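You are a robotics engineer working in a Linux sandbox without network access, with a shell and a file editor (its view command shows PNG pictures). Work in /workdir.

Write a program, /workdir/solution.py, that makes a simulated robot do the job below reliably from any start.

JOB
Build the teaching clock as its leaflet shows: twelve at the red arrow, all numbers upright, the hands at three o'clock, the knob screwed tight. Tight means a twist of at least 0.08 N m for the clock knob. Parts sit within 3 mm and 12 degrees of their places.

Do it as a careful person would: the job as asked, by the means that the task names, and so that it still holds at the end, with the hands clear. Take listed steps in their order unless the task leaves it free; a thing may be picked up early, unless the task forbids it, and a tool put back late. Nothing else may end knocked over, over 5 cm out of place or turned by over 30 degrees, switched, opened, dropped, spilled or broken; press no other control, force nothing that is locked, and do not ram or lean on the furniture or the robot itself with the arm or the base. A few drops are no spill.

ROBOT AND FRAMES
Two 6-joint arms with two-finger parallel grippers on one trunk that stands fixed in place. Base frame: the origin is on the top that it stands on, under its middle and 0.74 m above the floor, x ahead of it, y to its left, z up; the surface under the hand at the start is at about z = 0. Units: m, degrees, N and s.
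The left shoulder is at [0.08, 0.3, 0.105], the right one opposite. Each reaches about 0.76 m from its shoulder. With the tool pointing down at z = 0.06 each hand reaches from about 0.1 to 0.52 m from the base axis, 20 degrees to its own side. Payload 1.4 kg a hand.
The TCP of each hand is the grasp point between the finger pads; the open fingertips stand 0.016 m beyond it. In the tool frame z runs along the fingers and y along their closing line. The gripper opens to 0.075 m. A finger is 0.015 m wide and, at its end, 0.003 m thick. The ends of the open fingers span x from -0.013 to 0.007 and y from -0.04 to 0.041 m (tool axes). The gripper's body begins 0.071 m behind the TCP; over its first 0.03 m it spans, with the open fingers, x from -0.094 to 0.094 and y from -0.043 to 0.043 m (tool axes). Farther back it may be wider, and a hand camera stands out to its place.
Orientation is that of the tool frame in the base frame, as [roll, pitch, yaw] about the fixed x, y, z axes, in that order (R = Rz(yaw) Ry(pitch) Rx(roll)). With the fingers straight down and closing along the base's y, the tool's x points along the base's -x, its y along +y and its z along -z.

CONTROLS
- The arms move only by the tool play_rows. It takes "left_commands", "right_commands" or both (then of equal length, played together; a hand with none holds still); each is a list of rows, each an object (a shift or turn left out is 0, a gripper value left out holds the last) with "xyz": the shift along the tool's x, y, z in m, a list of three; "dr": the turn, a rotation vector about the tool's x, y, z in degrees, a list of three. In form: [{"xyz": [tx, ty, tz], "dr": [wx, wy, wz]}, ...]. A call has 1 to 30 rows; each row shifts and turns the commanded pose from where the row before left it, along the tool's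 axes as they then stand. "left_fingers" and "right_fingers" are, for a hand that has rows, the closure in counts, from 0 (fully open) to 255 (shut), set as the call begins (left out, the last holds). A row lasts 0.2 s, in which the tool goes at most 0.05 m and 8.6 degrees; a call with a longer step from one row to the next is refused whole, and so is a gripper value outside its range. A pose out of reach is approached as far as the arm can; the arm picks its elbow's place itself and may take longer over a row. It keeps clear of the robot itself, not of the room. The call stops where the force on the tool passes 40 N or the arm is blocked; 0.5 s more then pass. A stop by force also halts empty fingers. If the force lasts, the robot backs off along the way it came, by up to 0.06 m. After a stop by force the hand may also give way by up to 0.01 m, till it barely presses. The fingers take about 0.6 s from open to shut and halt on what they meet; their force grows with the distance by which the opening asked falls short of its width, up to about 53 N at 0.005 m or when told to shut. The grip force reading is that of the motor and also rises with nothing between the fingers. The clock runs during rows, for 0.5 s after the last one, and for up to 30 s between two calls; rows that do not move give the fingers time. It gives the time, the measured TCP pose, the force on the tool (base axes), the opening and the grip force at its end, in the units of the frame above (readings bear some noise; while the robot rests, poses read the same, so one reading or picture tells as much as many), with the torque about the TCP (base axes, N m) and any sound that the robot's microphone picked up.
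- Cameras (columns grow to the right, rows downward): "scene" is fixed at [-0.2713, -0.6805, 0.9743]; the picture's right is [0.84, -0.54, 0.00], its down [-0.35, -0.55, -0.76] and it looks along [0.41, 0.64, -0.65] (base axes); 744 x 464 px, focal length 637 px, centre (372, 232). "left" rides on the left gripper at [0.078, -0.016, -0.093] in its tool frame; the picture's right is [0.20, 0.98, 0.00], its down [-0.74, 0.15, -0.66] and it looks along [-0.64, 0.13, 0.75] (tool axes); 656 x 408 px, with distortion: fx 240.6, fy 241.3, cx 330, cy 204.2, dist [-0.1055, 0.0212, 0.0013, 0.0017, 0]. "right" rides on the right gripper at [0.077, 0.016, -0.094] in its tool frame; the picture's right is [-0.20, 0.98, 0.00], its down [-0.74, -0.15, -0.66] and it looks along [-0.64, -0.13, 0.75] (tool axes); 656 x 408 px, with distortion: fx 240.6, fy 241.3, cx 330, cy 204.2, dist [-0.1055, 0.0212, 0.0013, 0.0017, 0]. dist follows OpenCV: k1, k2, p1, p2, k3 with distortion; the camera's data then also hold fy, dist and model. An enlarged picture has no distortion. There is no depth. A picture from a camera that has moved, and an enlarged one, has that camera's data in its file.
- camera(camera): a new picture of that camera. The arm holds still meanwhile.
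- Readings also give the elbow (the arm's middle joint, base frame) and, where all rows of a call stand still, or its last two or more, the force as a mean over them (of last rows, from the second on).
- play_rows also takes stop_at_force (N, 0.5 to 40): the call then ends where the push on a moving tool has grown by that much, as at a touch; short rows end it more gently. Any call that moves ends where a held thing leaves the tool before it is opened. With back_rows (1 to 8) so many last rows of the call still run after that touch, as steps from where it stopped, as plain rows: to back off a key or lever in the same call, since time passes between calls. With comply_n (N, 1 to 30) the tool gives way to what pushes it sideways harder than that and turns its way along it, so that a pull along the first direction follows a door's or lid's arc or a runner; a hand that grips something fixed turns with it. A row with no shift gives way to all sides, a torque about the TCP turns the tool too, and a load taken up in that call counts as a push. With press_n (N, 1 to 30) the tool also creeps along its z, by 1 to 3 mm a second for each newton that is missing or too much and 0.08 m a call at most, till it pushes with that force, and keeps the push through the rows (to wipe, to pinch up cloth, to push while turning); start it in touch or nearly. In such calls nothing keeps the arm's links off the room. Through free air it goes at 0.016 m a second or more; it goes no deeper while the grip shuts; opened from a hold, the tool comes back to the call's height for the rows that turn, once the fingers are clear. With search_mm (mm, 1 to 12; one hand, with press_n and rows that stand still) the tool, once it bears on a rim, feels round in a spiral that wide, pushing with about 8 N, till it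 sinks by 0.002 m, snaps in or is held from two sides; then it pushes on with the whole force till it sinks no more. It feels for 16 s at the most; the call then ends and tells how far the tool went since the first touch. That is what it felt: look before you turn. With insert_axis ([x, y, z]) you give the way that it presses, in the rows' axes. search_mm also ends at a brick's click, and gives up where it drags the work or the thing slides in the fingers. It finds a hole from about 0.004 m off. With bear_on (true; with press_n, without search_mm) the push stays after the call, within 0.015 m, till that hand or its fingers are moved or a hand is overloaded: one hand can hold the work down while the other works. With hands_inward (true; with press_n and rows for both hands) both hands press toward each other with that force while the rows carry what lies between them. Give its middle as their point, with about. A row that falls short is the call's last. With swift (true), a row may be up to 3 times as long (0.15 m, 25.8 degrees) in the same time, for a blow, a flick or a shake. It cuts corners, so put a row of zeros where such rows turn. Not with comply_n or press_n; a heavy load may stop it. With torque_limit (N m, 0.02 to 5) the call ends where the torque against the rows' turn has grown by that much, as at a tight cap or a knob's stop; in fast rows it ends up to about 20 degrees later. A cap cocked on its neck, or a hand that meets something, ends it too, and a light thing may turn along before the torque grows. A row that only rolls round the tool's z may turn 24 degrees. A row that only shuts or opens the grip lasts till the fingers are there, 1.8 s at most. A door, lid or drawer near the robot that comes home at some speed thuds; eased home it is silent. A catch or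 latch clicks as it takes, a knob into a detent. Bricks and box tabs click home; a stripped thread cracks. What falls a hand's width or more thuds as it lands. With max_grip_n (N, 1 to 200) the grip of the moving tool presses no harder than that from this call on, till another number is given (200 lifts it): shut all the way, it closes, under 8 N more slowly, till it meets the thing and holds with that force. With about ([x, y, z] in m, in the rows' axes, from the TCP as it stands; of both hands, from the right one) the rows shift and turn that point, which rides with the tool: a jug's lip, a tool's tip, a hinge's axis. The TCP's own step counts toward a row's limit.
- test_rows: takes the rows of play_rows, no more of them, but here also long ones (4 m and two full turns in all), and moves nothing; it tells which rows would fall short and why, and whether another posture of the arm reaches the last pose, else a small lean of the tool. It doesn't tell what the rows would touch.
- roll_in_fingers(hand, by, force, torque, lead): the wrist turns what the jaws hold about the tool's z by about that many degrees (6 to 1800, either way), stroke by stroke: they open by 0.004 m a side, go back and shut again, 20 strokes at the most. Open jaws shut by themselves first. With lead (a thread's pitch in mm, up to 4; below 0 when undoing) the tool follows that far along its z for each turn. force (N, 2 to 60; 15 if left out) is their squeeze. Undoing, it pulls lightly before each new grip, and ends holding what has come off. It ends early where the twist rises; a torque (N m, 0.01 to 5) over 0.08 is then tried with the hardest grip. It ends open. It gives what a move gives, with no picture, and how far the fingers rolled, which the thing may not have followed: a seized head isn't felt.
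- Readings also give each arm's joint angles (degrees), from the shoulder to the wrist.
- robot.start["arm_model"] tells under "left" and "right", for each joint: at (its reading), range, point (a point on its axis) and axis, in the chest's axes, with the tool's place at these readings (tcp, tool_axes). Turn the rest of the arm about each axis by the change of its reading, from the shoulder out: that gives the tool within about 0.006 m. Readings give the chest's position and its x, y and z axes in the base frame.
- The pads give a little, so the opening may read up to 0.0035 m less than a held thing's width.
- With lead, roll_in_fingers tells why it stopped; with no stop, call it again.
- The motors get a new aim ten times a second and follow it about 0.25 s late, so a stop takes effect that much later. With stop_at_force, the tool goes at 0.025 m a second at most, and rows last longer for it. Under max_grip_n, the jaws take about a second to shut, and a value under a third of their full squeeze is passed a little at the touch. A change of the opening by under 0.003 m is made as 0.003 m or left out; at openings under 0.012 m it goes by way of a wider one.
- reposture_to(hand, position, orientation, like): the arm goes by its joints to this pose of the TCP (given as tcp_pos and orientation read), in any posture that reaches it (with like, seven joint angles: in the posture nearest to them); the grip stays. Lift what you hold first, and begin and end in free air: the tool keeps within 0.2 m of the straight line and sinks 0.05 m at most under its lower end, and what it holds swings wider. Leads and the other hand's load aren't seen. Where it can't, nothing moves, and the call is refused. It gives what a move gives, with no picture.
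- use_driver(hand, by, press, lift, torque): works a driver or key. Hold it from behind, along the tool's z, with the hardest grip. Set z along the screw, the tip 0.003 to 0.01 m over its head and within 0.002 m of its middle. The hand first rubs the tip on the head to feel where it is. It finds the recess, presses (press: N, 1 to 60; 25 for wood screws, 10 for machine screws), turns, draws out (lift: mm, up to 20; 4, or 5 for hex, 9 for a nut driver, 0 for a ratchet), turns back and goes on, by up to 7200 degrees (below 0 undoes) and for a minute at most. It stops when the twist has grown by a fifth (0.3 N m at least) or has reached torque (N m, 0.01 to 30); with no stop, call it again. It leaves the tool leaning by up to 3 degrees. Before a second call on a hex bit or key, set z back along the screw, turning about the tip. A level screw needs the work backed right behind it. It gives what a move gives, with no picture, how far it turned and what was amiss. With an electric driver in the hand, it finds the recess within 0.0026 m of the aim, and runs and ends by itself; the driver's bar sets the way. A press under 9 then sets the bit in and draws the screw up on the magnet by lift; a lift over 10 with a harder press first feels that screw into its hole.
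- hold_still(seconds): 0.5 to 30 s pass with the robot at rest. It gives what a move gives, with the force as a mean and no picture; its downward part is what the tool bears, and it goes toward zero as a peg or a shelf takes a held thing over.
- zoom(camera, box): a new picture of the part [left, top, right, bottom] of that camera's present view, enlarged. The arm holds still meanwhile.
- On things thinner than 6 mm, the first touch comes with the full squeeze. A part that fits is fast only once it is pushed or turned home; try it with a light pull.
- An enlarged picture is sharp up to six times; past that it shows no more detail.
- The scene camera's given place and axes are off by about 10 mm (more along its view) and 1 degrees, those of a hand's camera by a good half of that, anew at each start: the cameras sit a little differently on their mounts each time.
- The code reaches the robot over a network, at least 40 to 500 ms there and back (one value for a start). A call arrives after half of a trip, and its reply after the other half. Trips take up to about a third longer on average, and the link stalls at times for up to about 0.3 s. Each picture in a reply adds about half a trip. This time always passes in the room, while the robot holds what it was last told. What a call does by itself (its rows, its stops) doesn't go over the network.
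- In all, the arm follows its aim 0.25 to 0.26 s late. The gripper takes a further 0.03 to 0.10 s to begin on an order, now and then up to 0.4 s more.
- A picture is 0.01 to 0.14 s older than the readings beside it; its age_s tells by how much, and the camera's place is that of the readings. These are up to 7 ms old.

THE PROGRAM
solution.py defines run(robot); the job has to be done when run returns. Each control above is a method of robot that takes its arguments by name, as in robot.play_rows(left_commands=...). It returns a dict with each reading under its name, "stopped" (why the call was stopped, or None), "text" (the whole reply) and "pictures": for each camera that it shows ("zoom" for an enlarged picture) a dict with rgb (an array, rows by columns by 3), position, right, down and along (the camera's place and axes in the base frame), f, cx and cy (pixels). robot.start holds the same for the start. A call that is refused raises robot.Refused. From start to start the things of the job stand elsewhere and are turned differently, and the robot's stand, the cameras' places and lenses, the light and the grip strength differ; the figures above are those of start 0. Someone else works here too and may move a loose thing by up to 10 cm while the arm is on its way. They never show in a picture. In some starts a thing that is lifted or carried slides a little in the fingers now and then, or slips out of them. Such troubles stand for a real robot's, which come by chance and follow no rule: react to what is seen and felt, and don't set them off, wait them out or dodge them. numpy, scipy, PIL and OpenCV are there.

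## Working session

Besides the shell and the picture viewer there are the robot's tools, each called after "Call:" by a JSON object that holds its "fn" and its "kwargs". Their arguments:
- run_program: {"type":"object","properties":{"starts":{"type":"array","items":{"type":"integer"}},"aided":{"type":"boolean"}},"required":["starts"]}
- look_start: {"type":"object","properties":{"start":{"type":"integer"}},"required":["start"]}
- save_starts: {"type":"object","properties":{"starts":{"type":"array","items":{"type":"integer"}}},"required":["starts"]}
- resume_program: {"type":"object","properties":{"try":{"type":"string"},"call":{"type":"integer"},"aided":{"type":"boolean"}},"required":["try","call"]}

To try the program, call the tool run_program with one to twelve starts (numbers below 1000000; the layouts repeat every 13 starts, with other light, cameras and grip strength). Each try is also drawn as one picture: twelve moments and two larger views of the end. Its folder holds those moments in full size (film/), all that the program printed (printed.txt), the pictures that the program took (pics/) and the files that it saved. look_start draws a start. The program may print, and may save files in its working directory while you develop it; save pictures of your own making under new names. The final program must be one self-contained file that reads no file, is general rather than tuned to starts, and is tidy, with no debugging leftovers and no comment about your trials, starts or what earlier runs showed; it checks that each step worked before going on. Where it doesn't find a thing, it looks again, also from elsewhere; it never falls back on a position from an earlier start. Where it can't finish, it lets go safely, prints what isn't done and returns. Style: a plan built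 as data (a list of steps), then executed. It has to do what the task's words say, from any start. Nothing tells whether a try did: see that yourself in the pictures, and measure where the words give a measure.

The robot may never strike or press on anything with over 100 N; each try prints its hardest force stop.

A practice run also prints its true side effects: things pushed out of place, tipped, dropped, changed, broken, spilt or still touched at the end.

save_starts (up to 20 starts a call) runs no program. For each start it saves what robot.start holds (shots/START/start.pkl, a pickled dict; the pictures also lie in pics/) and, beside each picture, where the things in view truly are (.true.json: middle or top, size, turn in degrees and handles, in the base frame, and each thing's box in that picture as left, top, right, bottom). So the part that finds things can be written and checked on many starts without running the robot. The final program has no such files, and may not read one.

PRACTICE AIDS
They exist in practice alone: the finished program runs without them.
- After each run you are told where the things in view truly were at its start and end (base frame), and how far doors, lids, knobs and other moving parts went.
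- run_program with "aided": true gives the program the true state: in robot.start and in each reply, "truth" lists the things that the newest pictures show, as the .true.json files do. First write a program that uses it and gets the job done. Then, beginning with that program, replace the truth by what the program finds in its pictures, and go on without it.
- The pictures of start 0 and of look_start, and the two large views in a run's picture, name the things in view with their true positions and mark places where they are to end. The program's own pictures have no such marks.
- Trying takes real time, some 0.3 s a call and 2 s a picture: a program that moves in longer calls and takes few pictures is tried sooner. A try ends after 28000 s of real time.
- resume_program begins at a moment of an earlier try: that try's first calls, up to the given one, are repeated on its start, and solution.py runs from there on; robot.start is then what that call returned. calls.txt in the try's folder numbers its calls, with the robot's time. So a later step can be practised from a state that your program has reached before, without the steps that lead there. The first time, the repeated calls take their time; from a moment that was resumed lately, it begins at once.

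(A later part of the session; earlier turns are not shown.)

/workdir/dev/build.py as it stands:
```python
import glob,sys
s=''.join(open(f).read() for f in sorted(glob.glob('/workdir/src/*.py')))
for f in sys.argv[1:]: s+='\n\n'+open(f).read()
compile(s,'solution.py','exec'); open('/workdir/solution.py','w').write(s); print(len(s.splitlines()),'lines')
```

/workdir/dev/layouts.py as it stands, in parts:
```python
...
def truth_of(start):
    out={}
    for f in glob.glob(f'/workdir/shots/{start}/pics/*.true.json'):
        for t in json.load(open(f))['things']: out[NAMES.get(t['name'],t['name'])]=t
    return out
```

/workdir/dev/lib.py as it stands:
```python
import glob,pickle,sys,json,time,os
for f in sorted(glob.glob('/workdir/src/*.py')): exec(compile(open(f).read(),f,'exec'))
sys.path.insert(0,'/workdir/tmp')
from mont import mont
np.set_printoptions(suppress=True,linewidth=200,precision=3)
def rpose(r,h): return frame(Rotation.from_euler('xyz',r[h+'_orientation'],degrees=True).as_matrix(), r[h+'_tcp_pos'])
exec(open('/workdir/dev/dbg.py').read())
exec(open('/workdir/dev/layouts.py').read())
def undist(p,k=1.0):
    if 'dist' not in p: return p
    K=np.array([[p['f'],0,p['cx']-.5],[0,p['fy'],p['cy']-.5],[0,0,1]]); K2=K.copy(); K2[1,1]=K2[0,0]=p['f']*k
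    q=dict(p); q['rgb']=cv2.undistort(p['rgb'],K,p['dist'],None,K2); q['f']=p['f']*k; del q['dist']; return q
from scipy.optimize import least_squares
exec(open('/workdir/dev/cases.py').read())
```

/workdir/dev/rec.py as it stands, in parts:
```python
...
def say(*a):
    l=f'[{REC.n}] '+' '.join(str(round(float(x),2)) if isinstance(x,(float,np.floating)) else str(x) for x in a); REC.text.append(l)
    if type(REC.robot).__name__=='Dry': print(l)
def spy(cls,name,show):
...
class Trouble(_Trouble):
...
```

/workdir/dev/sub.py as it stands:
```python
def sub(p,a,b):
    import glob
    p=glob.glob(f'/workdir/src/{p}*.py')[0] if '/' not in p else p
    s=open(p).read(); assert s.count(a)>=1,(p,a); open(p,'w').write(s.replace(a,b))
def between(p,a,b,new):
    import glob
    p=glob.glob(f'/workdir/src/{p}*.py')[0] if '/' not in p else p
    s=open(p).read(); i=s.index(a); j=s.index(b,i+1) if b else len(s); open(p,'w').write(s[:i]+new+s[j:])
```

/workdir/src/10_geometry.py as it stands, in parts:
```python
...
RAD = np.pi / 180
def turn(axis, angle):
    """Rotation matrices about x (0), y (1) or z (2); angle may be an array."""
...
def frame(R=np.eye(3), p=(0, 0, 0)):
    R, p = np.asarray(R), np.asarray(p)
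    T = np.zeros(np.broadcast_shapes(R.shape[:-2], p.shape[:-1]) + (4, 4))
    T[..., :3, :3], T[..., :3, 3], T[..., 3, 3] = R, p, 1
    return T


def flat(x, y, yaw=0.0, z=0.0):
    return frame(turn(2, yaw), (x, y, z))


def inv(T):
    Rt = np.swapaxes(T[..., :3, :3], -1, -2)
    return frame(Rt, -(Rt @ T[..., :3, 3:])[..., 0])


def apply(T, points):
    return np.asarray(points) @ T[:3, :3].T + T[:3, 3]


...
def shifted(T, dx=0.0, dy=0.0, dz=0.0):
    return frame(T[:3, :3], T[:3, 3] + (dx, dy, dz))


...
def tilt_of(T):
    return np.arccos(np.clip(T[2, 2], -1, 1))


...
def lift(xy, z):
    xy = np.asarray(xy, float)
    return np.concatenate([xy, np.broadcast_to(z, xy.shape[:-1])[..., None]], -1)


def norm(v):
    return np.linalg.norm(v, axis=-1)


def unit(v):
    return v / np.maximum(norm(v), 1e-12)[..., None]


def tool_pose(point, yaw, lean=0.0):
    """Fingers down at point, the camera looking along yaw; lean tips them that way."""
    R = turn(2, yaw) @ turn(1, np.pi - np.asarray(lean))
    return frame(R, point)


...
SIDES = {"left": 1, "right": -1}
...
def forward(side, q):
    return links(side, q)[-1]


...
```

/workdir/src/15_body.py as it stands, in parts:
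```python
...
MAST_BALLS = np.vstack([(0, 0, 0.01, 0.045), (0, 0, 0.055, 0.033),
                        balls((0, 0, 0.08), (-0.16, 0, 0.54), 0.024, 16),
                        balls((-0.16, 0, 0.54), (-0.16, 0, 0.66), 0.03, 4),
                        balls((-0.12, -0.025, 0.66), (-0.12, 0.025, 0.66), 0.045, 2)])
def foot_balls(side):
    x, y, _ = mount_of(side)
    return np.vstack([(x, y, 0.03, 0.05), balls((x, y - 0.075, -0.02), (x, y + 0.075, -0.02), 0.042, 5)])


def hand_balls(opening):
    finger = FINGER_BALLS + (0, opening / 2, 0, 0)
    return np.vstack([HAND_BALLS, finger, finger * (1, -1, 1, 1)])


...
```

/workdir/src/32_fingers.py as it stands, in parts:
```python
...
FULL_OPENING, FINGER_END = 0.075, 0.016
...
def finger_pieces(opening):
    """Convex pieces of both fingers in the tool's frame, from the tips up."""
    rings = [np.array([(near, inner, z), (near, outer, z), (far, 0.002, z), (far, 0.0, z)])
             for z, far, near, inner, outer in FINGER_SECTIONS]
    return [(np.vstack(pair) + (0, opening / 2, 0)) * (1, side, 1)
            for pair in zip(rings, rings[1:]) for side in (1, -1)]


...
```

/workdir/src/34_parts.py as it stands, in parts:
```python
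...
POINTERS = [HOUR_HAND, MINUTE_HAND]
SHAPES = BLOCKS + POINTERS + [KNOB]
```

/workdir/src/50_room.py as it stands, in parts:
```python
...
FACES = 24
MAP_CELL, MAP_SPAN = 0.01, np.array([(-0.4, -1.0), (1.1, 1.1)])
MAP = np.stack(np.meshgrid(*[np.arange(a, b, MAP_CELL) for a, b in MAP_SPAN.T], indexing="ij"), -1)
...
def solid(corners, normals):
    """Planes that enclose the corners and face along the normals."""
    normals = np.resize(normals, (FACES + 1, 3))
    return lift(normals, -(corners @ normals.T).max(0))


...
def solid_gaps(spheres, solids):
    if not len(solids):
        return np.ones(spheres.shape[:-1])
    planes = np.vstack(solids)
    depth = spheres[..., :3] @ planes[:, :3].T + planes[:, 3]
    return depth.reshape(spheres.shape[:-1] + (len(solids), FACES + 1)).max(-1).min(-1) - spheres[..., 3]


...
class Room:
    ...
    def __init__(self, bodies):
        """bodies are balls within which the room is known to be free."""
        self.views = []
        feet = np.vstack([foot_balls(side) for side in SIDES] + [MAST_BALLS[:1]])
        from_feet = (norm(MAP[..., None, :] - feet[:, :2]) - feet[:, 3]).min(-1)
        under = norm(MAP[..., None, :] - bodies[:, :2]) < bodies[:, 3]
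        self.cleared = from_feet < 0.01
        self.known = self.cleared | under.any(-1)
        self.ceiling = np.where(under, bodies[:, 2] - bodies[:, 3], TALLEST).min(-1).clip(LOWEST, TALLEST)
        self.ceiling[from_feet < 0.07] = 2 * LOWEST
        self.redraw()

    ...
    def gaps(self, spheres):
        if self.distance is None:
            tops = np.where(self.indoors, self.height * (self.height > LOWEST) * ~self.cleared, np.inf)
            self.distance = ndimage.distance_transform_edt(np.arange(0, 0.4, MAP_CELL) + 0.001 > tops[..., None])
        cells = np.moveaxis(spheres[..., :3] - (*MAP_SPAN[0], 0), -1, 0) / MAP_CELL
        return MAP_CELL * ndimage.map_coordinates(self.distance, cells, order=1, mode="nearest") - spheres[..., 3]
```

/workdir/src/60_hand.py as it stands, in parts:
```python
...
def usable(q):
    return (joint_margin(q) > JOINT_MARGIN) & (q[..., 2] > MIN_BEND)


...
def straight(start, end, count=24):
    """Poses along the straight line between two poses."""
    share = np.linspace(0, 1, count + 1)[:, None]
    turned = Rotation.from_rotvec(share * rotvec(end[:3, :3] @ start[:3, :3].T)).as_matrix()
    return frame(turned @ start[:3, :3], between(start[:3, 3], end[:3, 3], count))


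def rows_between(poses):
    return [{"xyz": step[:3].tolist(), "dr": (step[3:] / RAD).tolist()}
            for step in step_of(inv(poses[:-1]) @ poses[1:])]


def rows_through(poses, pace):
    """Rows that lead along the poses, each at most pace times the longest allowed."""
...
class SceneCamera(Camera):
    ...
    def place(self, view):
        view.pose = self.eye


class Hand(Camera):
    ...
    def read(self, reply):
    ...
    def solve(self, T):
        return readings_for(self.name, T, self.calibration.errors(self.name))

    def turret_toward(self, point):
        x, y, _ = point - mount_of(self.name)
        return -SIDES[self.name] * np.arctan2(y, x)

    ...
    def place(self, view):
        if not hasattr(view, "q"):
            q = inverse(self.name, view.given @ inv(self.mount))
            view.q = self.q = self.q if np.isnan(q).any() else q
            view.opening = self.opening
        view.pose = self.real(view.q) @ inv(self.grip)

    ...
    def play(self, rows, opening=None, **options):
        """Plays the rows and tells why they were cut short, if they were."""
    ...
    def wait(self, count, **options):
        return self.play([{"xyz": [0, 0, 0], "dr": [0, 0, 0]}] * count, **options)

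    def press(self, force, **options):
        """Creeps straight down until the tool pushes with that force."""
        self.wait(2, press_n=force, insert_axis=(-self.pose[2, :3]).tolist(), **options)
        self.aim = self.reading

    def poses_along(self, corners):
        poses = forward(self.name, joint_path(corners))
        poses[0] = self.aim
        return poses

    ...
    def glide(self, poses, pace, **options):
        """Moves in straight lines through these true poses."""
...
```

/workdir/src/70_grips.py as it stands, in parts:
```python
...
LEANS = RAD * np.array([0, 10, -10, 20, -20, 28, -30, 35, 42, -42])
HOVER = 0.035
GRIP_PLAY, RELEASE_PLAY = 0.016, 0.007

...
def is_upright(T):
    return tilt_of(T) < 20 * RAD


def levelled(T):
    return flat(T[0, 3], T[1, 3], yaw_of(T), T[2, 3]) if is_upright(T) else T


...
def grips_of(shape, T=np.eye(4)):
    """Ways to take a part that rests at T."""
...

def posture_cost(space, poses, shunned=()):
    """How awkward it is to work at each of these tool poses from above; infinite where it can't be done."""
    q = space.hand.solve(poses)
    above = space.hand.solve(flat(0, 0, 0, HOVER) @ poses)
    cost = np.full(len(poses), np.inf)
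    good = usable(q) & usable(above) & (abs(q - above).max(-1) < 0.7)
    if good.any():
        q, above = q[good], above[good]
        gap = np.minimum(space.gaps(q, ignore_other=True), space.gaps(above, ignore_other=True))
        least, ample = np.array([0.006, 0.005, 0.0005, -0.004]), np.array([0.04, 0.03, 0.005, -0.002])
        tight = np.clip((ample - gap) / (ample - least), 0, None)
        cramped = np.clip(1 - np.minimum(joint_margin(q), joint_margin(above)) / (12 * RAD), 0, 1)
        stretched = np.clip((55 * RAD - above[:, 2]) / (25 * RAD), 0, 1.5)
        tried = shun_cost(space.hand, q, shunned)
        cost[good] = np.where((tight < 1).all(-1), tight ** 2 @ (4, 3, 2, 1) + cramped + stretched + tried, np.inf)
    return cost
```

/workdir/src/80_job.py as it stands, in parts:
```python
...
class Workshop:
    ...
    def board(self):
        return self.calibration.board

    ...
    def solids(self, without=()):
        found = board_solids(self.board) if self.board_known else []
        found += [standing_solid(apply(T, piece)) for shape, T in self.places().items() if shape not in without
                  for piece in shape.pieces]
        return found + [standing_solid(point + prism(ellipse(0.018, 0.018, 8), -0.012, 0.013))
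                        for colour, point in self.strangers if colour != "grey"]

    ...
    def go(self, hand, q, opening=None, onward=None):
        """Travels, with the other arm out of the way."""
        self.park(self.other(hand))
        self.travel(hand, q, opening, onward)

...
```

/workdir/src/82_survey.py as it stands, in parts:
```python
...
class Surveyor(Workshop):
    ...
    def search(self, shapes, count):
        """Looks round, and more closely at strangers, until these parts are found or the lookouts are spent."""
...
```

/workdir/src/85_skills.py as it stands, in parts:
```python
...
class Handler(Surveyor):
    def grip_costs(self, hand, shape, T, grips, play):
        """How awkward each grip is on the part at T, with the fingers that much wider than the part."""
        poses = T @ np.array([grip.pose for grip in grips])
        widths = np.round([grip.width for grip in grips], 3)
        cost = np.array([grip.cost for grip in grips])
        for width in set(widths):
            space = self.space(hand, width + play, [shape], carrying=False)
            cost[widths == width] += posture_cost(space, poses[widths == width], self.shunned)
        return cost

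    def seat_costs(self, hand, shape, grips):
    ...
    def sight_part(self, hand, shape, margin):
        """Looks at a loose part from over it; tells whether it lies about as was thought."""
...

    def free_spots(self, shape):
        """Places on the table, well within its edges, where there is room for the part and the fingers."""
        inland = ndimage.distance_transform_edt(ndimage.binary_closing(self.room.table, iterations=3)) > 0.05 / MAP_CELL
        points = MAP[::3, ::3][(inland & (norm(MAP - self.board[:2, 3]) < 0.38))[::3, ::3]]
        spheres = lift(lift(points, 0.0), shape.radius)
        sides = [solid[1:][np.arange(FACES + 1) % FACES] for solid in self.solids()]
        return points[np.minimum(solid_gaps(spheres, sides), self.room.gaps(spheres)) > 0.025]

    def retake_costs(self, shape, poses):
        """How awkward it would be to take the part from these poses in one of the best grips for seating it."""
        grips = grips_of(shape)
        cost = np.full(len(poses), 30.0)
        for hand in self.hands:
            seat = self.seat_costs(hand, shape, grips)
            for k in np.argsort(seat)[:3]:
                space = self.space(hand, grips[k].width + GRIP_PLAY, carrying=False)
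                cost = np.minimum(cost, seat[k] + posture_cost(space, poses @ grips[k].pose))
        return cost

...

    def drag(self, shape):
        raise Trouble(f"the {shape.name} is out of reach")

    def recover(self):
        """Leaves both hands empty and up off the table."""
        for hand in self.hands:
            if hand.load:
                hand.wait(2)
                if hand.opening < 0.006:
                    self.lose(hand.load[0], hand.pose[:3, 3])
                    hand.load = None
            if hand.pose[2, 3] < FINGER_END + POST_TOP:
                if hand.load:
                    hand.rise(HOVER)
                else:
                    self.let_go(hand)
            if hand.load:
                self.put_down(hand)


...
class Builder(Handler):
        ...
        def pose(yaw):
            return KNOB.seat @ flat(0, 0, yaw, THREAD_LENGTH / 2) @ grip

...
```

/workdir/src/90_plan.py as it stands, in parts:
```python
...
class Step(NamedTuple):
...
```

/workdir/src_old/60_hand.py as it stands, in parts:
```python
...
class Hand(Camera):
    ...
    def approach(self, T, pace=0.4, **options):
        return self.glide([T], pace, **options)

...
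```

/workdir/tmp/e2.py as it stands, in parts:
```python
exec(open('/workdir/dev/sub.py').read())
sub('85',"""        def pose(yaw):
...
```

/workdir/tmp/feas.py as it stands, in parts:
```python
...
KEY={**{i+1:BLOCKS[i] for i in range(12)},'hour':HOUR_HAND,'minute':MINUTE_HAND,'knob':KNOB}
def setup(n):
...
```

```bash
cd /workdir; python - <<'E'
exec(open('/workdir/dev/lib.py').read())
for a,b in ((0,13),(2,15),(4,17),(7,20)):
    A,B=truth_of(a),truth_of(b)
    print(a,b,[(k,np.round((np.array(A[k]['centre'])-B[k]['centre'])[:2]*1000).tolist(),A[k]['yaw']-B[k]['yaw']) for k in list(A)[:5] if k in B])
print(truth_of(22)[9],truth_of(22)[2],truth_of(4)[6],truth_of(4)['minute'])
E
sed -n 1,45p src/32_fingers.py; cat src/40_calibration.py; cat dev/stop1.py
```

```text
0 13 [('board', [0.0, 0.0], 0.0), (1, [0.0, 0.0], 0.0), (2, [0.0, 0.0], 0.0), (3, [0.0, 0.0], 0.0), (4, [0.0, 0.0], 0.0)]
2 15 [('board', [0.0, 0.0], 0.0), (1, [0.0, 0.0], 0.0), (2, [0.0, 0.0], 0.0), (3, [0.0, 0.0], 0.0), (4, [0.0, 0.0], 0.0)]
4 17 [('board', [0.0, 0.0], 0.0), (1, [0.0, 0.0], 0.0), (3, [0.0, 0.0], 0.0), (4, [0.0, 0.0], 0.0)]
7 20 [('board', [0.0, 0.0], 0.0), (1, [0.0, 0.0], 0.0), (2, [0.0, 0.0], 0.0), (3, [0.0, 0.0], 0.0), (4, [0.0, 0.0], 0.0)]
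{'name': 'number nine block', 'centre': [0.794, 0.075, 0.013], 'size': [0.024, 0.036, 0.025], 'yaw': -127.0, 'tilt': 0, 'foot_top_z': [0.0, 0.025]} {'name': 'number two block', 'centre': [0.736, -0.039, 0.013], 'size': [0.033, 0.033, 0.025], 'yaw': -17.0, 'tilt': 0, 'foot_top_z': [0.0, 0.025], 'box': [96, 272, 125, 295]} {'name': 'number six block', 'centre': [0.701, 0.043, 0.013], 'size': [0.039, 0.027, 0.025], 'yaw': 147.0, 'tilt': 0, 'foot_top_z': [0.0, 0.025], 'box': [137, 247, 159, 270]} {'name': 'minute hand', 'centre': [0.779, 0.078, 0.005], 'size': [0.026, 0.078, 0.01], 'yaw': 13.0, 'tilt': 0, 'foot_top_z': [0.0, 0.01]}


# ---------------------------------------------------------------------------
# Silhouettes, and the fingers in a hand's own picture
# ---------------------------------------------------------------------------

FULL_OPENING, FINGER_END = 0.075, 0.016
FINGER_SECTIONS = [  # z, far x, near x, inner y, outer y
    (0.016, -0.0083, 0.0032, 0.0, 0.0028),
    (-0.010, -0.0285, 0.0035, 0.0, 0.0077),
    (-0.050, -0.0380, 0.0040, 0.002, 0.0247),
    (-0.072, -0.0490, 0.0040, 0.002, 0.0247),
]


def finger_pieces(opening):
    """Convex pieces of both fingers in the tool's frame, from the tips up."""
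    rings = [np.array([(near, inner, z), (near, outer, z), (far, 0.002, z), (far, 0.0, z)])
             for z, far, near, inner, outer in FINGER_SECTIONS]
    return [(np.vstack(pair) + (0, opening / 2, 0)) * (1, side, 1)
            for pair in zip(rings, rings[1:]) for side in (1, -1)]


def prism(outline, bottom, top):
    return np.vstack([lift(outline, bottom), lift(outline, top)])


def silhouette(pieces, eye, spacing, inset=0.0, drawn=None):
    """Points on the outline of a body of convex pieces as seen from eye, with their directions."""
    ahead = unit(np.vstack(pieces).mean(0) - eye)
    right = unit(np.cross(ahead, (0.3, 0.9, 0.1)))
    axes = np.stack([right, np.cross(ahead, right)], 1)

    def seen(points):
        return (points - eye) @ axes / np.maximum((points - eye) @ ahead, 1e-3)[:, None]

    rims = [p[cv2.convexHull(np.float32(1e3 * seen(p)), returnPoints=False)[:, 0]] for p in pieces]
    found = []
    for rim in rims[:drawn]:
        sides = np.roll(rim, -1, 0) - rim
        length = norm(sides)
        total = np.concatenate([[0], np.cumsum(length)])
        at = np.arange(spacing / 2, total[-1], spacing)
        side = np.searchsorted(total, at) - 1
        run = at - total[side]


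# ---------------------------------------------------------------------------
# Where the hands and the scene camera truly are, learnt from views of the board
# ---------------------------------------------------------------------------

ARM_DOUBT = np.concatenate([
    [2 * RAD] * 6, [1.5 * RAD] * 3,  # joint offsets; sag of three joints under their load
    [0.008] * 3, [0.7 * RAD] * 3,  # the foot
    [0.002] * 3, [0.7 * RAD] * 3,  # the tool on its flange
])
SCENE_DOUBT = np.array([0.012, 0.012, 0.025] + [1.2 * RAD] * 3)
POSE_NOISE = np.array([0.0007] * 3 + [0.2 * RAD] * 3)


def bent(q, errors):
    """True joint angles at readings q."""
    upper, fore, hand = np.moveaxis(np.cumsum(q[..., 1:4], -1), -1, 0)
    wrist = 0.17 * np.sin(hand)
    elbow = wrist + 0.49 * np.sin(fore) - 0.14 * np.cos(fore)
    shoulder = elbow + 0.82 * np.sin(upper)
    true = q + errors[:6]
    true[..., 1:4] += np.stack([shoulder, elbow, wrist], -1) * errors[6:9]
    return true


def foot_error(side, errors):
    foot = frame(p=mount_of(side) * (1, 1, 0))
    return foot @ nudge(errors[9:15]) @ inv(foot)


def true_tool(side, q, errors):
    return foot_error(side, errors) @ forward(side, bent(q, errors)) @ nudge(errors[15:])


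def readings_for(side, T, errors):
    """The joint readings at which the tool is truly at T."""
    true = inverse(side, inv(foot_error(side, errors)) @ T @ inv(nudge(errors[15:])))
    q = true - errors[:6]
    for _ in range(3):
        q = q + true - bent(q, errors)
    return q


class Calibration:
    """A Kalman filter over the errors of both arms and of the scene camera, and the board's place."""

    SLOTS = {"left": slice(0, 21), "right": slice(21, 42), "scene": slice(42, 48), "board": slice(48, 51)}

    def __init__(self):
        self.mean = np.zeros(51)
        self.spread = np.diag(np.concatenate([ARM_DOUBT, ARM_DOUBT, SCENE_DOUBT, [1, 1, 1]]) ** 2)

    def errors(self, name, state=None):
        return (self.mean if state is None else state)[self.SLOTS[name]]

    @property
    def board(self):
        return flat(*self.errors("board"))

    def knows_scene(self):
        return np.diag(self.spread)[self.SLOTS["scene"]][3:].max() < (0.5 * RAD) ** 2

    def loosen_board(self, shift, angle):
        slot = self.SLOTS["board"]
        self.spread[slot, slot] += np.diag([shift, shift, angle]) ** 2

    def restart_board(self, T):
        self.mean[self.SLOTS["board"]] = T[0, 3], T[1, 3], yaw_of(T)
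        self.loosen_board(0.3, 1.0)

    def update(self, pose_at, fit, anchor):
        """Takes in a fit of the board; tells whether it was believable.

        pose_at(state) is the pose of the frame that stands at anchor in the camera's frame.
        """
        def miss(state, seen=fit.pose):
            return step_of(inv(pose_at(state)) @ flat(*self.errors("board", state)) @ inv(seen) @ anchor)

        blur = np.stack([miss(self.mean, fit.pose @ p) - miss(self.mean) for p in nudge(np.eye(6) * 1e-6)], 1) / 1e-6
        noise = blur @ np.linalg.inv(fit.information + np.eye(6)) @ blur.T + np.diag(POSE_NOISE ** 2)
        state = self.mean
        for _ in range(2):
            here = miss(state)
            H = np.stack([miss(state + d) - here for d in np.eye(51) * 1e-6], 1) / 1e-6
            news = here + H @ (self.mean - state)
            weight = np.linalg.inv(H @ self.spread @ H.T + noise)
            gain = self.spread @ H.T @ weight
            state = self.mean - gain @ news
        self.surprise = news @ weight @ news
        self.news = here
        if self.surprise > 60:
            return False
        self.mean, self.spread = state, self.spread - gain @ H @ self.spread
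        self.spread = (self.spread + self.spread.T) / 2
        return True

    def take(self, pose_at, fit, anchor):
        """As update, allowing that the board may have been moved meanwhile."""
        if self.update(pose_at, fit, anchor):
            return True
        before = self.mean.copy(), self.spread.copy()
        self.restart_board(pose_at(self.mean) @ inv(anchor) @ fit.pose)
        if self.update(pose_at, fit, anchor):
            return True
        self.mean, self.spread = before
        return False
STOP_AT='block 1 '
```

```bash
cd /workdir; cat > tmp/e3.py <<'E'
exec(open('/workdir/dev/sub.py').read())
sub('70','''def posture_cost(space, poses, shunned=()):
    """How awkward it is to work at each of these tool poses from above; infinite where it can't be done."""
    q = space.hand.solve(poses)
    above = space.hand.solve(flat(0, 0, 0, HOVER) @ poses)
''','''def raised(T):
    return flat(0, 0, 0, HOVER) @ T


def drawn_back(T):
    return flat(0, 0, 0, 0.012) @ T @ flat(0, 0, 0, -0.03)


def touches(random, toward, count):
    """Poses of the shut fingers with their end on the origin, most of them leaning toward that way."""
    lean = random.uniform(0, STEEPEST_TOUCH, count)
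    poses = tool_pose(np.zeros(3), toward + 0.5 * random.normal(size=count) ** 3, lean)
    poses = poses @ frame(turn(2, random.uniform(-np.pi, np.pi, count)))
    corners = np.vstack(finger_pieces(0.0)[:2])
    turned = corners @ np.swapaxes(poses[:, :3, :3], 1, 2)
    heights = turned[..., 2] - turned[..., 2].min(1, keepdims=True)
    weights = np.exp(-heights / 0.0005)
    poses[:, :3, 3] = -(turned * weights[..., None]).sum(1) / weights.sum(1, keepdims=True)
    return poses[heights[:, corners[:, 2] < FINGER_END].min(1) > 0.003]


def posture_cost(space, poses, shunned=(), approach=raised):
    """How awkward it is to work at each of these tool poses; infinite where it can't be done."""
    q, above = space.hand.solve(poses), space.hand.solve(approach(poses))
''')
sub('70',"    cost = np.full(len(poses), np.inf)","    cost = np.full(q.shape[:-1], np.inf)")
sub('70',"HOVER = 0.035\n","STEEPEST_TOUCH = 70 * RAD\nHOVER = 0.035\n")
sub('85','''        poses = T @ np.array([grip.pose for grip in grips])
        widths = np.round([grip.width for grip in grips], 3)
        cost = np.array([grip.cost for grip in grips])
        for width in set(widths):
            space = self.space(hand, width + play, [shape], carrying=False)
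            cost[widths == width] += posture_cost(space, poses[widths == width], self.shunned)
        return cost
''','''        poses = T[..., None, :, :] @ np.array([grip.pose for grip in grips])
        widths = np.round([grip.width for grip in grips], 3)
        cost = np.zeros(poses.shape[:-2]) + [grip.cost for grip in grips]
        for width in set(widths):
            space = self.space(hand, width + play, [shape], carrying=False)
            cost[..., widths == width] += posture_cost(space, poses[..., widths == width, :, :], self.shunned)
        return cost
''')
between('85','    def free_spots(self','    def retake_costs','''    def elbow_room(self, shape, points):
        """How far the part would be from everything else, with its middle at these points of the table."""
        spheres = lift(lift(points, 0.0), shape.radius)
        sides = [solid[1:][np.arange(FACES + 1) % FACES] for solid in self.solids([shape])]
        return np.min([solid_gaps(spheres, sides), self.room.gaps(spheres), gaps(spheres, FEET_BALLS)], 0)

    def free_spots(self, shape):
        """Places on the table, well within its edges, where there is room for the part and the fingers."""
        inland = ndimage.distance_transform_edt(ndimage.binary_closing(self.room.table, iterations=3)) > 0.05 / MAP_CELL
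        points = MAP[::3, ::3][(inland & (norm(MAP - self.board[:2, 3]) < 0.38))[::3, ::3]]
        return points[self.elbow_room(shape, points) > 0.025]

''')
between('85','    def drag(self','    def recover','''    def slides(self, shape):
        """Shifts that take the part over free table to where it can be gripped, with their costs."""
        T = levelled(self.loose[shape])
        middle = apply(T, shape.middle)[:2]
        shifts = self.free_spots(shape) - middle
        room = self.elbow_room(shape, middle + np.linspace(0, 1, 30)[:, None, None] * shifts)
        shifts = shifts[(room > np.minimum(room[0], 0.005) - 0.002).all(0) & (norm(shifts) > 0.04)]
        shifts = lift(shifts[np.argsort(norm(shifts))[:50]], 0.0)
        grips = grips_of(shape, T)
        grips = grips[::1 + 2 * (len(grips) // 80)]
        take = [self.grip_costs(hand, shape, frame(p=shifts) @ T, grips, GRIP_PLAY) for hand in self.hands]
        return shifts, np.min(take, (0, 2), initial=np.inf) + 20 * norm(shifts)

    def plan_drag(self, shape):
        """The hand, its pose on the part and the shift for drawing the part to a better place."""
        T = self.loose[shape]
        top = np.append(apply(T, shape.middle)[:2], apply(T, shape.corners)[:, 2].max())
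        shifts, costs = self.slides(shape)
        options = []
        for k in np.argsort(costs)[:min(np.isfinite(costs).sum(), 12):2]:
            for hand in self.hands:
                poses = touches(self.random, -SIDES[hand.name] * hand.turret_toward(top), 8000)
                share = self.random.uniform(-1, 1, len(poses))
                along = T[:3, 1] * (shape.radius - 0.013) if shape in POINTERS else 0.008 * unit(shifts[k])
                poses[:, :3, 3] += top + share[:, None] * along
                few = np.flatnonzero(usable(hand.solve(poses)))[:300]
                space = self.space(hand, 0.0, [shape])
                cost = sum(posture_cost(space, frame(p=part * shifts[k]) @ poses[few], self.shunned, drawn_back)
                           for part in (0, 0.5, 1)) + costs[k] + 3 * (1 + poses[few, 2, 2])
                cost += abs(share[few]) if shape in POINTERS else 2 * share[few]
                options += [(cost.min(), hand, poses[few[cost.argmin()]], shifts[k])] if np.isfinite(cost).any() else []
        if not options:
            raise Trouble(f"the {shape.name} is out of reach")
        return min(options, key=lambda option: option[0])[1:]

    def drag(self, shape):
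        """Presses lightly on the part with the shut fingers and draws it over the table."""
        def goal(height):
            return frame(touch[:3, :3], apply(self.loose[shape], spot)) @ frame(p=height * touch[2, :3])

        hand, touch, shift = self.plan_drag(shape)
        spot = apply(inv(self.loose[shape]), touch[:3, 3])
        hand.wait(3, opening=0.0)
        self.go(hand, hand.solve(drawn_back(touch)), onward=hand.solve(touch))
        self.shunned.append((hand.name, hand.solve(touch)))
        for height, margin in ((0.008, 0.035), (0.002, 0.01)):
            if not self.sight_part(hand, shape, margin):
                break
            hand.glide([goal(height)], 0.15)
        else:
            start = hand.pose
            hand.press(3, shift)
            self.loose[shape] = shifted(self.loose[shape], *(hand.pose - start)[:2, 3])
        hand.glide([drawn_back(hand.pose)], 0.3)
        if shape in self.loose:
            self.sight_part(hand, shape, 0.06)

''')
between('60','    def press(self','    def poses_along','''    def press(self, force, shift=(0, 0, 0), **options):
        """Creeps straight down until the tool pushes with that force, then moves on sideways with it."""
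        start = self.pose
        rows = rows_between(straight(start, start, 2))
        if norm(shift):
            ends = forward(self.name, self.solve(np.array([start, shifted(start, *shift)])))
            rows = 2 * rows + rows_through(straight(*np.nan_to_num(ends)), 0.15)
        stopped = self.play(rows, press_n=force, insert_axis=(-start[2, :3]).tolist(), **options)
        self.aim = self.reading
        return stopped

''')
sub('15','''def hand_balls(''','''FEET_BALLS = np.vstack([foot_balls(side) for side in SIDES] + [MAST_BALLS[:1]])


def hand_balls(''')
sub('50','''        feet = np.vstack([foot_balls(side) for side in SIDES] + [MAST_BALLS[:1]])
        from_feet = (norm(MAP[..., None, :] - feet[:, :2]) - feet[:, 3]).min(-1)
''','''        from_feet = (norm(MAP[..., None, :] - FEET_BALLS[:, :2]) - FEET_BALLS[:, 3]).min(-1)
''')
E
python tmp/e3.py
cat > tmp/feas2.py <<'E'
exec(open('/workdir/tmp/feas.py').read().split("if __name__")[0])
for n,k in ((0,7),(3,'hour'),(4,6),(4,'minute'),(22,2),(22,9),(22,'minute'),(7,5),(7,6),(6,1)):
    w,t=setup(n); w.room.table[:]=True; t0=time.time()
    try:
        h,T,s=w.plan_drag(KEY[k]); print(n,k,h.name,'lean',round(180-tilt_of(T)/RAD),np.round(h.solve(T)/RAD),'shift',s*100,'tip-mid',1000*(apply(T,(-0.002,0,0.016))-apply(w.loose[KEY[k]],KEY[k].middle)),'gaps',w.space(h,0.0,[KEY[k]]).gaps(h.solve(T),True)*1000,round(time.time()-t0,1))
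    except Trouble as e: print(n,k,e)
E
python tmp/feas2.py
```

```text
0 7 right lean 44 [75. 34. 94.  8. 81. 71.] shift [6.  3.3 0. ] tip-mid [-0.655 -0.503 14.839] gaps [869.697   7.593  30.004  24.602] 1.9
3 hour left lean 12 [-58. -17. 142.  60.  79. -48.] shift [5.2 0.3 0. ] tip-mid [12.593 -2.756  5.6  ] gaps [1318.002   23.66    46.       9.134] 2.5
4 6 left lean 52 [ 22.  59.  56.  14.  76. -93.] shift [-11.1   6.7   0. ] tip-mid [ 5.486 -8.858 15.151] gaps [1349.992  230.115   22.131   24.522] 3.0
4 minute left lean 57 [ 19.  80.  23.  20.  89. -79.] shift [-24.9  33.2   0. ] tip-mid [-3.922 13.53   8.127] gaps [1352.354  225.308    9.253    9.647] 1.0
22 2 right lean 55 [ 18.  70.  39.  16.  88. 103.] shift [-17.6  -9.1   0. ] tip-mid [ 6.874  9.199 15.175] gaps [875.195 228.801  13.247  17.247] 2.4
22 9 left lean 63 [ 16.  77.  31.  10. 102.  96.] shift [-17.4   6.5   0. ] tip-mid [-4.977  5.491 14.845] gaps [1356.305  232.77    11.78    15.78 ] 0.6
22 minute left lean 17 [ 83. -25. 148.  40.  86.  58.] shift [ 4.9 -2.3  0. ] tip-mid [ 2.898 -3.987  5.888] gaps [1157.246   44.647   46.       9.253] 1.7
7 5 left lean 32 [120. -34. 155.  27.  83. -93.] shift [-2.1  6.1  0. ] tip-mid [-2.445 -5.427 14.128] gaps [1128.337   31.221   30.956   24.455] 1.4
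7 6 right lean 38 [70. 52. 57. 49. 58. 26.] shift [-2.1 -8.1  0. ] tip-mid [ 3.568 12.425 14.703] gaps [881.601  19.068  22.905  24.682] 0.7
6 1 right lean 30 [76. 46. 65. 39. 89. 66.] shift [ 4.1 -0.5  0. ] tip-mid [-0.155  3.302 14.589] gaps [876.847  19.848  46.     24.809] 2.2
```

```bash
cd /workdir; cat > tmp/e4.py <<'E'
exec(open('/workdir/dev/sub.py').read())
between('60','    def press(self','    def poses_along','''    def press(self, force, shift=(0, 0, 0), **options):
        """Creeps straight down until the tool pushes with that force, then moves on sideways with it."""
        start = self.pose
        rows = rows_between(straight(start, start, 2))
        if norm(shift):
            rows = 2 * rows + rows_through(straight(start, shifted(start, *shift)), 0.15)
        self.play(rows, press_n=force, insert_axis=(-start[2, :3]).tolist(), **options)
        self.aim = self.reading

''')
E
python tmp/e4.py
cat > dev/dragtest.py <<'E'
_mp=make_plan
def drag_hard(b):
    for shape in SHAPES:
        for i in range(2):
            b.search([shape],3)
            if shape not in b.loose: break
            T=levelled(b.loose[shape]); g=grips_of(shape,T)
            take=min(b.grip_costs(h,shape,T,g,GRIP_PLAY).min() for h in b.hands) if g else np.inf
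            if take<3.2 or not is_upright(T): break
            say('HARD',shape.name,take,T[:3,3]*100)
            try: b.drag(shape)
            except Trouble: b.recover()
def make_plan(b): return _mp(b)[:5]+[Step('drag hard',drag_hard,tries=1)]
spy(Hand,'press',lambda r,h,*a,**k:(h.pose[:3,3]*1000,'F',h.force))
spy(Handler,'plan_drag',lambda r,w,s:(r[0].name,'lean',180-tilt_of(r[1])/RAD,np.round(r[0].solve(r[1])/RAD),'shift',r[2]*100))
E
python dev/build.py dev/rec.py dev/dragtest.py
```

```text
2837 lines
```

Call:
{"fn": "run_program", "kwargs": {"starts": [22,4], "aided": true}}

```text
start 22: the program ran to its end; ended at 164 s after 89 calls; force stops 1, the hardest at 65 N; side effects: none; picture: runs/020_start22/film.png
truly, at the start (base frame, m): clock board middle [0.344, -0.075, 0.025], turned -5.0 degrees; number one block middle [0.279, 0.129, 0.013], turned -122.0 degrees; number two block middle [0.736, -0.039, 0.013], turned -17.0 degrees; number three block middle [0.163, 0.132, 0.013], turned 100.0 degrees; number four block middle [0.453, 0.143, 0.013], turned 166.0 degrees; number five block middle [0.168, -0.116, 0.013], turned -40.0 degrees; number six block middle [0.359, 0.129, 0.013], turned 168.0 degrees; number seven block middle [0.598, 0.074, 0.013], turned -83.0 degrees; number eight block middle [0.08, -0.032, 0.013], turned -176.0 degrees; number nine block middle [0.794, 0.075, 0.013], turned -127.0 degrees; number ten block middle [0.232, 0.213, 0.013], turned -77.0 degrees; number eleven block middle [0.428, 0.228, 0.013], turned -117.0 degrees; number twelve block middle [0.553, 0.262, 0.013], turned 63.0 degrees; hour hand middle [0.545, 0.182, 0.005], turned 7.0 degrees; minute hand middle [0.031, 0.103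, 0.005], turned 170.0 degrees; clock knob middle [0.566, -0.006, 0.008], turned 148.0 degrees
truly, at the end (base frame, m): clock board middle [0.344, -0.075, 0.025], turned -5.0 degrees; number one block middle [0.279, 0.129, 0.013], turned -122.0 degrees; number two block middle [0.736, -0.039, 0.013], turned -17.0 degrees; number three block middle [0.163, 0.132, 0.013], turned 100.0 degrees; number four block middle [0.453, 0.143, 0.013], turned 166.0 degrees; number five block middle [0.168, -0.116, 0.013], turned -40.0 degrees; number six block middle [0.359, 0.129, 0.013], turned 168.0 degrees; number seven block middle [0.598, 0.074, 0.013], turned -83.0 degrees; number eight block middle [0.08, -0.032, 0.013], turned -176.0 degrees; number nine block middle [0.771, 0.091, 0.018], turned -124.0 degrees; number ten block middle [0.232, 0.213, 0.013], turned -77.0 degrees; number eleven block middle [0.428, 0.228, 0.013], turned -117.0 degrees; number twelve block middle [0.553, 0.262, 0.013], turned 63.0 degrees; hour hand middle [0.499, 0.192, 0.005], turned -22.0 degrees; minute hand middle [0.031, 0.103, 0.005], turned 170.0 degrees; clock knob middle [0.566, -0.006, 0.008], turned 148.0 degrees
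Not done: drag hard (the left arm does not get there: stopped in row 3 (left hand): the force on the tool passed its limit at 65 N (the readings are from after the stop); the commanded pose is now the measured one)
89 calls 52 pics 19 cpu; ['89:the left arm does not get there: stopped in row 3 (left hand']

start 4: the program ran to its end; ended at 192 s after 118 calls; force stops 0; side effects: none; picture: runs/020_start4/film.png
truly, at the start (base frame, m): clock board middle [0.418, 0.078, 0.025], turned -24.0 degrees; number one block middle [0.63, -0.259, 0.013], turned -97.0 degrees; number two block middle [0.175, -0.255, 0.013], turned 113.0 degrees; number three block middle [0.645, 0.157, 0.013], turned -144.0 degrees; number four block middle [0.213, -0.18, 0.013], turned 104.0 degrees; number five block middle [0.446, -0.179, 0.013], turned 61.0 degrees; number six block middle [0.701, 0.043, 0.013], turned 147.0 degrees; number seven block middle [0.098, -0.142, 0.013], turned 161.0 degrees; number eight block middle [0.664, -0.082, 0.013], turned 74.0 degrees; number nine block middle [0.214, 0.017, 0.013], turned -150.0 degrees; number ten block middle [0.326, -0.173, 0.013], turned 106.0 degrees; number eleven block middle [0.025, -0.144, 0.013], turned -113.0 degrees; number twelve block middle [0.088, 0.024, 0.013], turned 45.0 degrees; hour hand middle [0.211, -0.071, 0.005], turned -177.0 degrees; minute hand middle [0.779, 0.078, 0.005], turned 13.0 degrees; clock knob middle [0.214, 0.196, 0.008], turned -13.0 degrees
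truly, at the end (base frame, m): clock board middle [0.418, 0.078, 0.025], turned -24.0 degrees; number one block middle [0.617, -0.244, 0.014], turned -135.0 degrees; number two block middle [0.175, -0.255, 0.013], turned 113.0 degrees; number three block middle [0.63, 0.143, 0.015], turned -136.0 degrees; number four block middle [0.213, -0.18, 0.013], turned 104.0 degrees; number five block middle [0.424, -0.176, 0.013], turned 62.0 degrees; number six block middle [0.701, 0.043, 0.013], turned 147.0 degrees; number eight block middle [0.638, -0.094, 0.014], turned 118.0 degrees; number nine block middle [0.214, 0.017, 0.013], turned -150.0 degrees; number ten block middle [0.326, -0.173, 0.013], turned 106.0 degrees; number twelve block middle [0.088, 0.024, 0.013], turned 45.0 degrees; minute hand middle [0.728, 0.095, 0.005], turned 18.0 degrees; clock knob middle [0.214, 0.196, 0.008], turned -13.0 degrees; teaching clock leaflet middle [0.374, 0.376, 0.133], turned 3.0 degrees; long wall middle [0.91, -0.077, 0.041], turned 0.0 degrees; long divider middle [0.91, -0.035, 0.041], turned 0.0 degrees
118 calls 62 pics 31 cpu; ['80:the right arm does not get there: something holds it back', '96:the right arm does not get there: something holds it back', '114:the minute hand is out of reach', '116:the minute hand is out of reach']
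```

```bash
cd /workdir; for s in 22 4; do echo == $s; sed -n '/STEP drag hard/,$p' runs/020_start$s/trace.txt | cut -c1-230; done; grep -n "identify" runs/020_start22/trace.txt | tail -2
```

```text
== 22
[63] STEP drag hard clock 101.4 cpu 10.97
[63] HARD block 2 inf [72.9 -4.2 -0.3]
[63] DRAG block 2
[63] plan_drag left lean 57.82 [ 30.  76.  29.  15.  86. -84.] shift [-19.9   9.2   0. ]
[65] follow left 2 q [ 29.  62.  50.   8.  85. -84.] miss [-0.   0.4  2.8]
[66] note block 2 err [-8.5 -6.9  0.4] yaw -10 tilt 1 0
[67] glide left miss [ 4.7 -2.5 15.5] [-1.2 -2.4 -0.1] F [-7.9  4.6  3.6]
[68] recognise orange [74.  -6.6] None
[68] see_part block 2 LOST
[69] glide left miss [ 0.3 -0.3 -2.6] [0.4 0.6 0.2] F [ 7.4 -5.2  0. ]
[70] follow left 3 q [12. 42. 61. 23. 67. 99.] miss [ 1.7 -0.4 -2.7]
[71] look left
[72] recognise orange [72.9 -4.4] ('block 2', 2.0, 0.99)
[72] note block 2 err [-7.3 -4.7 -0.3] yaw -1 tilt 0 0
[72] identify left missing [] strangers [('orange', [74.0, -7.0])]
[72] HARD block 2 inf [72.9 -4.4  0. ]
[72] DRAG block 2
[72] plan_drag left lean 63.23 [ 26.  74.  34.   8.  72. -79.] shift [-22.9   9.4   0. ]
[74] follow left 3 q [ 25.  62.  52.   2.  71. -79.] miss [-0.4 -1.2  1.9]
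[75] note block 2 err [-8.9 -6.6  0.1] yaw -28 tilt 1 0
[76] glide left miss [-0.4 -0.3 -3.5] [0.3 0.3 0.2] F [ 9.3 -3.9 -1. ]
[77] note block 2 err [-7.4 -3.8  1.7] yaw -3 tilt 1 0
[77] HARD block 9 inf [79.   6.9 -0.6]
[77] DRAG block 9
[77] plan_drag left lean 60.47 [ 18.  80.  23.  16. 107.  99.] shift [-17.    7.1   0. ]
[80] follow left 4 q [ 18.  65.  47.   7. 107.  99.] miss [ 1.4 -0.8  1.4]
[81] note block 9 err [-5.9 -1.4  1. ] yaw -1 tilt 0 0
[82] glide left miss [ 4.3 -2.  12.8] [-0.8 -2.4 -0.1] F [-8.9  2.3  1.5]
[83] note block 9 err [-0.8 -3.  10.8] yaw 0 tilt 1 0
[84] TEXT left hand out of reach, approached as far as the arm can: row 3 (row 3: the arm is stretched; short by 0.004 m and 0.0 degrees)
[84] glide left miss [-2.7  1.6 -8. ] [ 0.2  0.7 -0. ] F [ 0.7 -0.8 -4.6]
[86] press [622.6 135.4  13.9] F [ 6.7 -3.3  5.3]
[87] glide left miss [ -9.1   3.4 -26. ] [ 2.4  5.9 -0.2] F [ 6.  -1.8 -2.7]
[88] recognise yellow [80.   8.8] None
[88] see_part block 9 LOST
[89] STOPPED stopped in row 3 (left hand): the force on the tool passed its limit at 65 N (the readings are from after the stop); the commanded pose is now the measured one
[89] follow left 2 q [ 16.  36. 112. -33. 106. 100.] miss [ -83.9  -45.  -146.5]
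[89] TROUBLE the left arm does not get there: stopped in row 3 (left hand): the force on the tool passed its limit at 65 N (the readings are from after the stop); the commanded pose is now the measured one
== 4
[68] STEP drag hard clock 86.0 cpu 13.3
[68] HARD block 1 4.41 [ 63.5 -26.   -0.4]
[68] DRAG block 1
[68] plan_drag right lean 49.18 [ 12.  37.  96.  -1. 101. -82.] shift [-10.5   4.    0. ]
[70] follow right 3 q [ 13.  29.  99.   3. 101. -81.] miss [0.4 2.6 4.5]
[71] note block 1 err [ 6.8  0.3 -4.5] yaw 1 tilt 0 0
[72] glide right miss [-1.4  2.  -0.2] [ 0.2 -0.   0. ] F [-7.7 -0.3  0.6]
[73] note block 1 err [ 6.8 -2.3 -4.3] yaw 0 tilt 0 0
[74] glide right miss [-1.1  1.6  1.5] [ 0.1 -0.1 -0.1] F [-2.4 -1.   1.6]
[75] press [ 548.2 -223.5    5.1] F [ 5.4 -1.8  5.5]
[76] glide right miss [-14.7  -0.7 -22.8] [-0.5  6.8  0.7] F [ 2.7  0.4 -2.7]
[77] recognise red [ 61.7 -24.7] ('block 1', 1.41, 0.72)
[77] note block 1 err [-20.6  -6.8   4.1] yaw -121 tilt 180 90
[77] HARD block 3 inf [65.4 15.7 -0.4]
[77] DRAG block 3
[77] plan_drag right lean 63.36 [35. 76. 31.  9. 91. 79.] shift [ -6.4 -16.7   0. ]
[79] follow right 3 q [35. 63. 55.  3. 90. 81.] miss [-13.   -0.6 -24.6]
[80] follow right 2 q [35. 63. 54.  2. 90. 80.] miss [-10.2   0.5 -19.7]
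[80] TROUBLE the right arm does not get there: something holds it back
[82] glide right miss [ -4.3  -0.6 -15.8] [-0.1  2.2  0.5] F [ 4.4  3.  -2.4]
[82] HARD block 3 inf [65.4 15.7 -0.4]
[82] DRAG block 3
[82] plan_drag right lean 65.7 [34. 72. 43. -1. 89. 81.] shift [ -6.4 -16.7   0. ]
[84] follow right 2 q [34. 61. 61. -6. 89. 82.] miss [ -4.4   0.  -12.4]
[85] follow right 2 q [34. 61. 60. -6. 89. 82.] miss [-2.3  1.6 -6.3]
[86] note block 3 err [ 8.9 -0.2 -2.4] yaw -1 tilt 0 0
[87] glide right miss [-2.5  1.3 -3.2] [0.1 0.9 0.3] F [-7.4 -5.2  0.4]
[88] note block 3 err [ 6.5  2.1 -2.5] yaw 0 tilt 0 0
[89] glide right miss [-1.4  1.1 -1.3] [0.2 0.8 0.4] F [ 1.5 -0.2  1.5]
[91] press [575.4  -8.   14.8] F [4.8 4.2 5.5]
[92] glide right miss [ -5.5  -7.1 -25.6] [-3.6  5.  -0.3] F [ 4.   3.5 -3.7]
[93] see_part block 3 LOST
[93] HARD block 6 inf [70.9  4.1 -0.4]
[93] DRAG block 6
[93] plan_drag right lean 57.88 [ 29.  74.  30.  19. 106.  82.] shift [-14.9 -11.1   0. ]
[95] follow right 3 q [ 29.  64.  47.  16. 106.  81.] miss [ -2.5  -4.6 -26.8]
[96] follow right 2 q [ 29.  64.  47.  16. 106.  81.] miss [ -1.7  -2.5 -23.8]
[96] TROUBLE the right arm does not get there: something holds it back
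[98] glide right miss [ -0.3  -0.7 -11.4] [-1.1  1.7 -0. ] F [-4.4 -2.5 -0.4]
[98] HARD block 6 inf [70.9  4.1 -0.4]
[98] DRAG block 6
[98] plan_drag right lean 64.18 [  27.   67.   51.   -1.   71. -100.] shift [-11.9 -11.1   0. ]
[100] follow right 4 q [  26.   58.   64.   -3.   70. -100.] miss [-1.5  1.  -8.7]
[101] note block 6 err [ 6.2 -0.1 -3.4] yaw -1 tilt 0 0
[102] glide right miss [-1.8 -0.5 -5.3] [-0.8  0.8 -0. ] F [-6.4 -3.6  0.7]
[103] recognise purple [70.8  3.3] ('block 6', 1.33, 0.67)
[103] note block 6 err [  7.8 -19.3   9.8] yaw 113 tilt 90 0
[104] glide right miss [ 0.3  0.3 -7.1] [-0.5  0.8 -0.2] F [ 5.9  2.8 -0.8]
[105] recognise purple [70.8  3.6] None
[105] see_part block 6 LOST
[105] HARD block 8 6.02 [67.1 -8.4 -0.4]
[105] DRAG block 8
[105] plan_drag right lean 40.34 [ 24.  56.  54.  30.  89. -88.] shift [-14.1  -1.6   0. ]
[107] follow right 3 q [ 23.  49.  60.  31.  88. -89.] miss [-1.1 -1.1 -5.8]
[108] note block 8 err [ 6.5 -1.3 -3.7] yaw -1 tilt 0 0
[108] recognise blue [94.8  8.3] None
[108] recognise blue [73.2  6.5] None
[108] recognise purple [71.3  3.4] None
[109] glide right miss [-2.1 -1.2 -1.8] [-0.4  0.4  0.2] F [-3.6 -2.4 -0.7]
[110] note block 8 err [ 5.2  1.7 -4.9] yaw -1 tilt 1 0
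[111] glide right miss [-1.3 -0.3 -0.5] [-0.4  0.4  0.1] F [-0.3 -0.8  0.3]
[112] press [550.5 -89.2   6.6] F [6.8 0.  3.4]
[113] glide right miss [-18.6  -4.9 -25.5] [-2.1  7.5  0.5] F [ 5.8  3.4 -2.2]
[114] recognise orange [64.  -9.5] ('block 8', 1.66, 1.0)
[114] note block 8 err [ 5.5  2.2 -3.1] yaw -51 tilt 90 90
[114] recognise yellow [63.5 14.5] ('block 9', 1.42, 0.68)
[114] recognise purple [69.9  3.6] None
[114] HARD minute hand inf [79.3  5.1 -0.4]
[114] DRAG minute hand
[114] TROUBLE the minute hand is out of reach
[116] glide right miss [-12.1  -4.3 -16.3] [-1.1  5.3  0.2] F [ 0.2  1.6 -4. ]
[116] HARD minute hand inf [79.3  5.1 -0.4]
[116] DRAG minute hand
[116] TROUBLE the minute hand is out of reach
[118] glide right miss [ -5.6  -1.9 -11.2] [-0.6  3.3  0.2] F [-3.5 -0.5 -1.4]
87:[63] identify left missing [] strangers []
102:[72] identify left missing [] strangers [('orange', [74.0, -7.0])]
```

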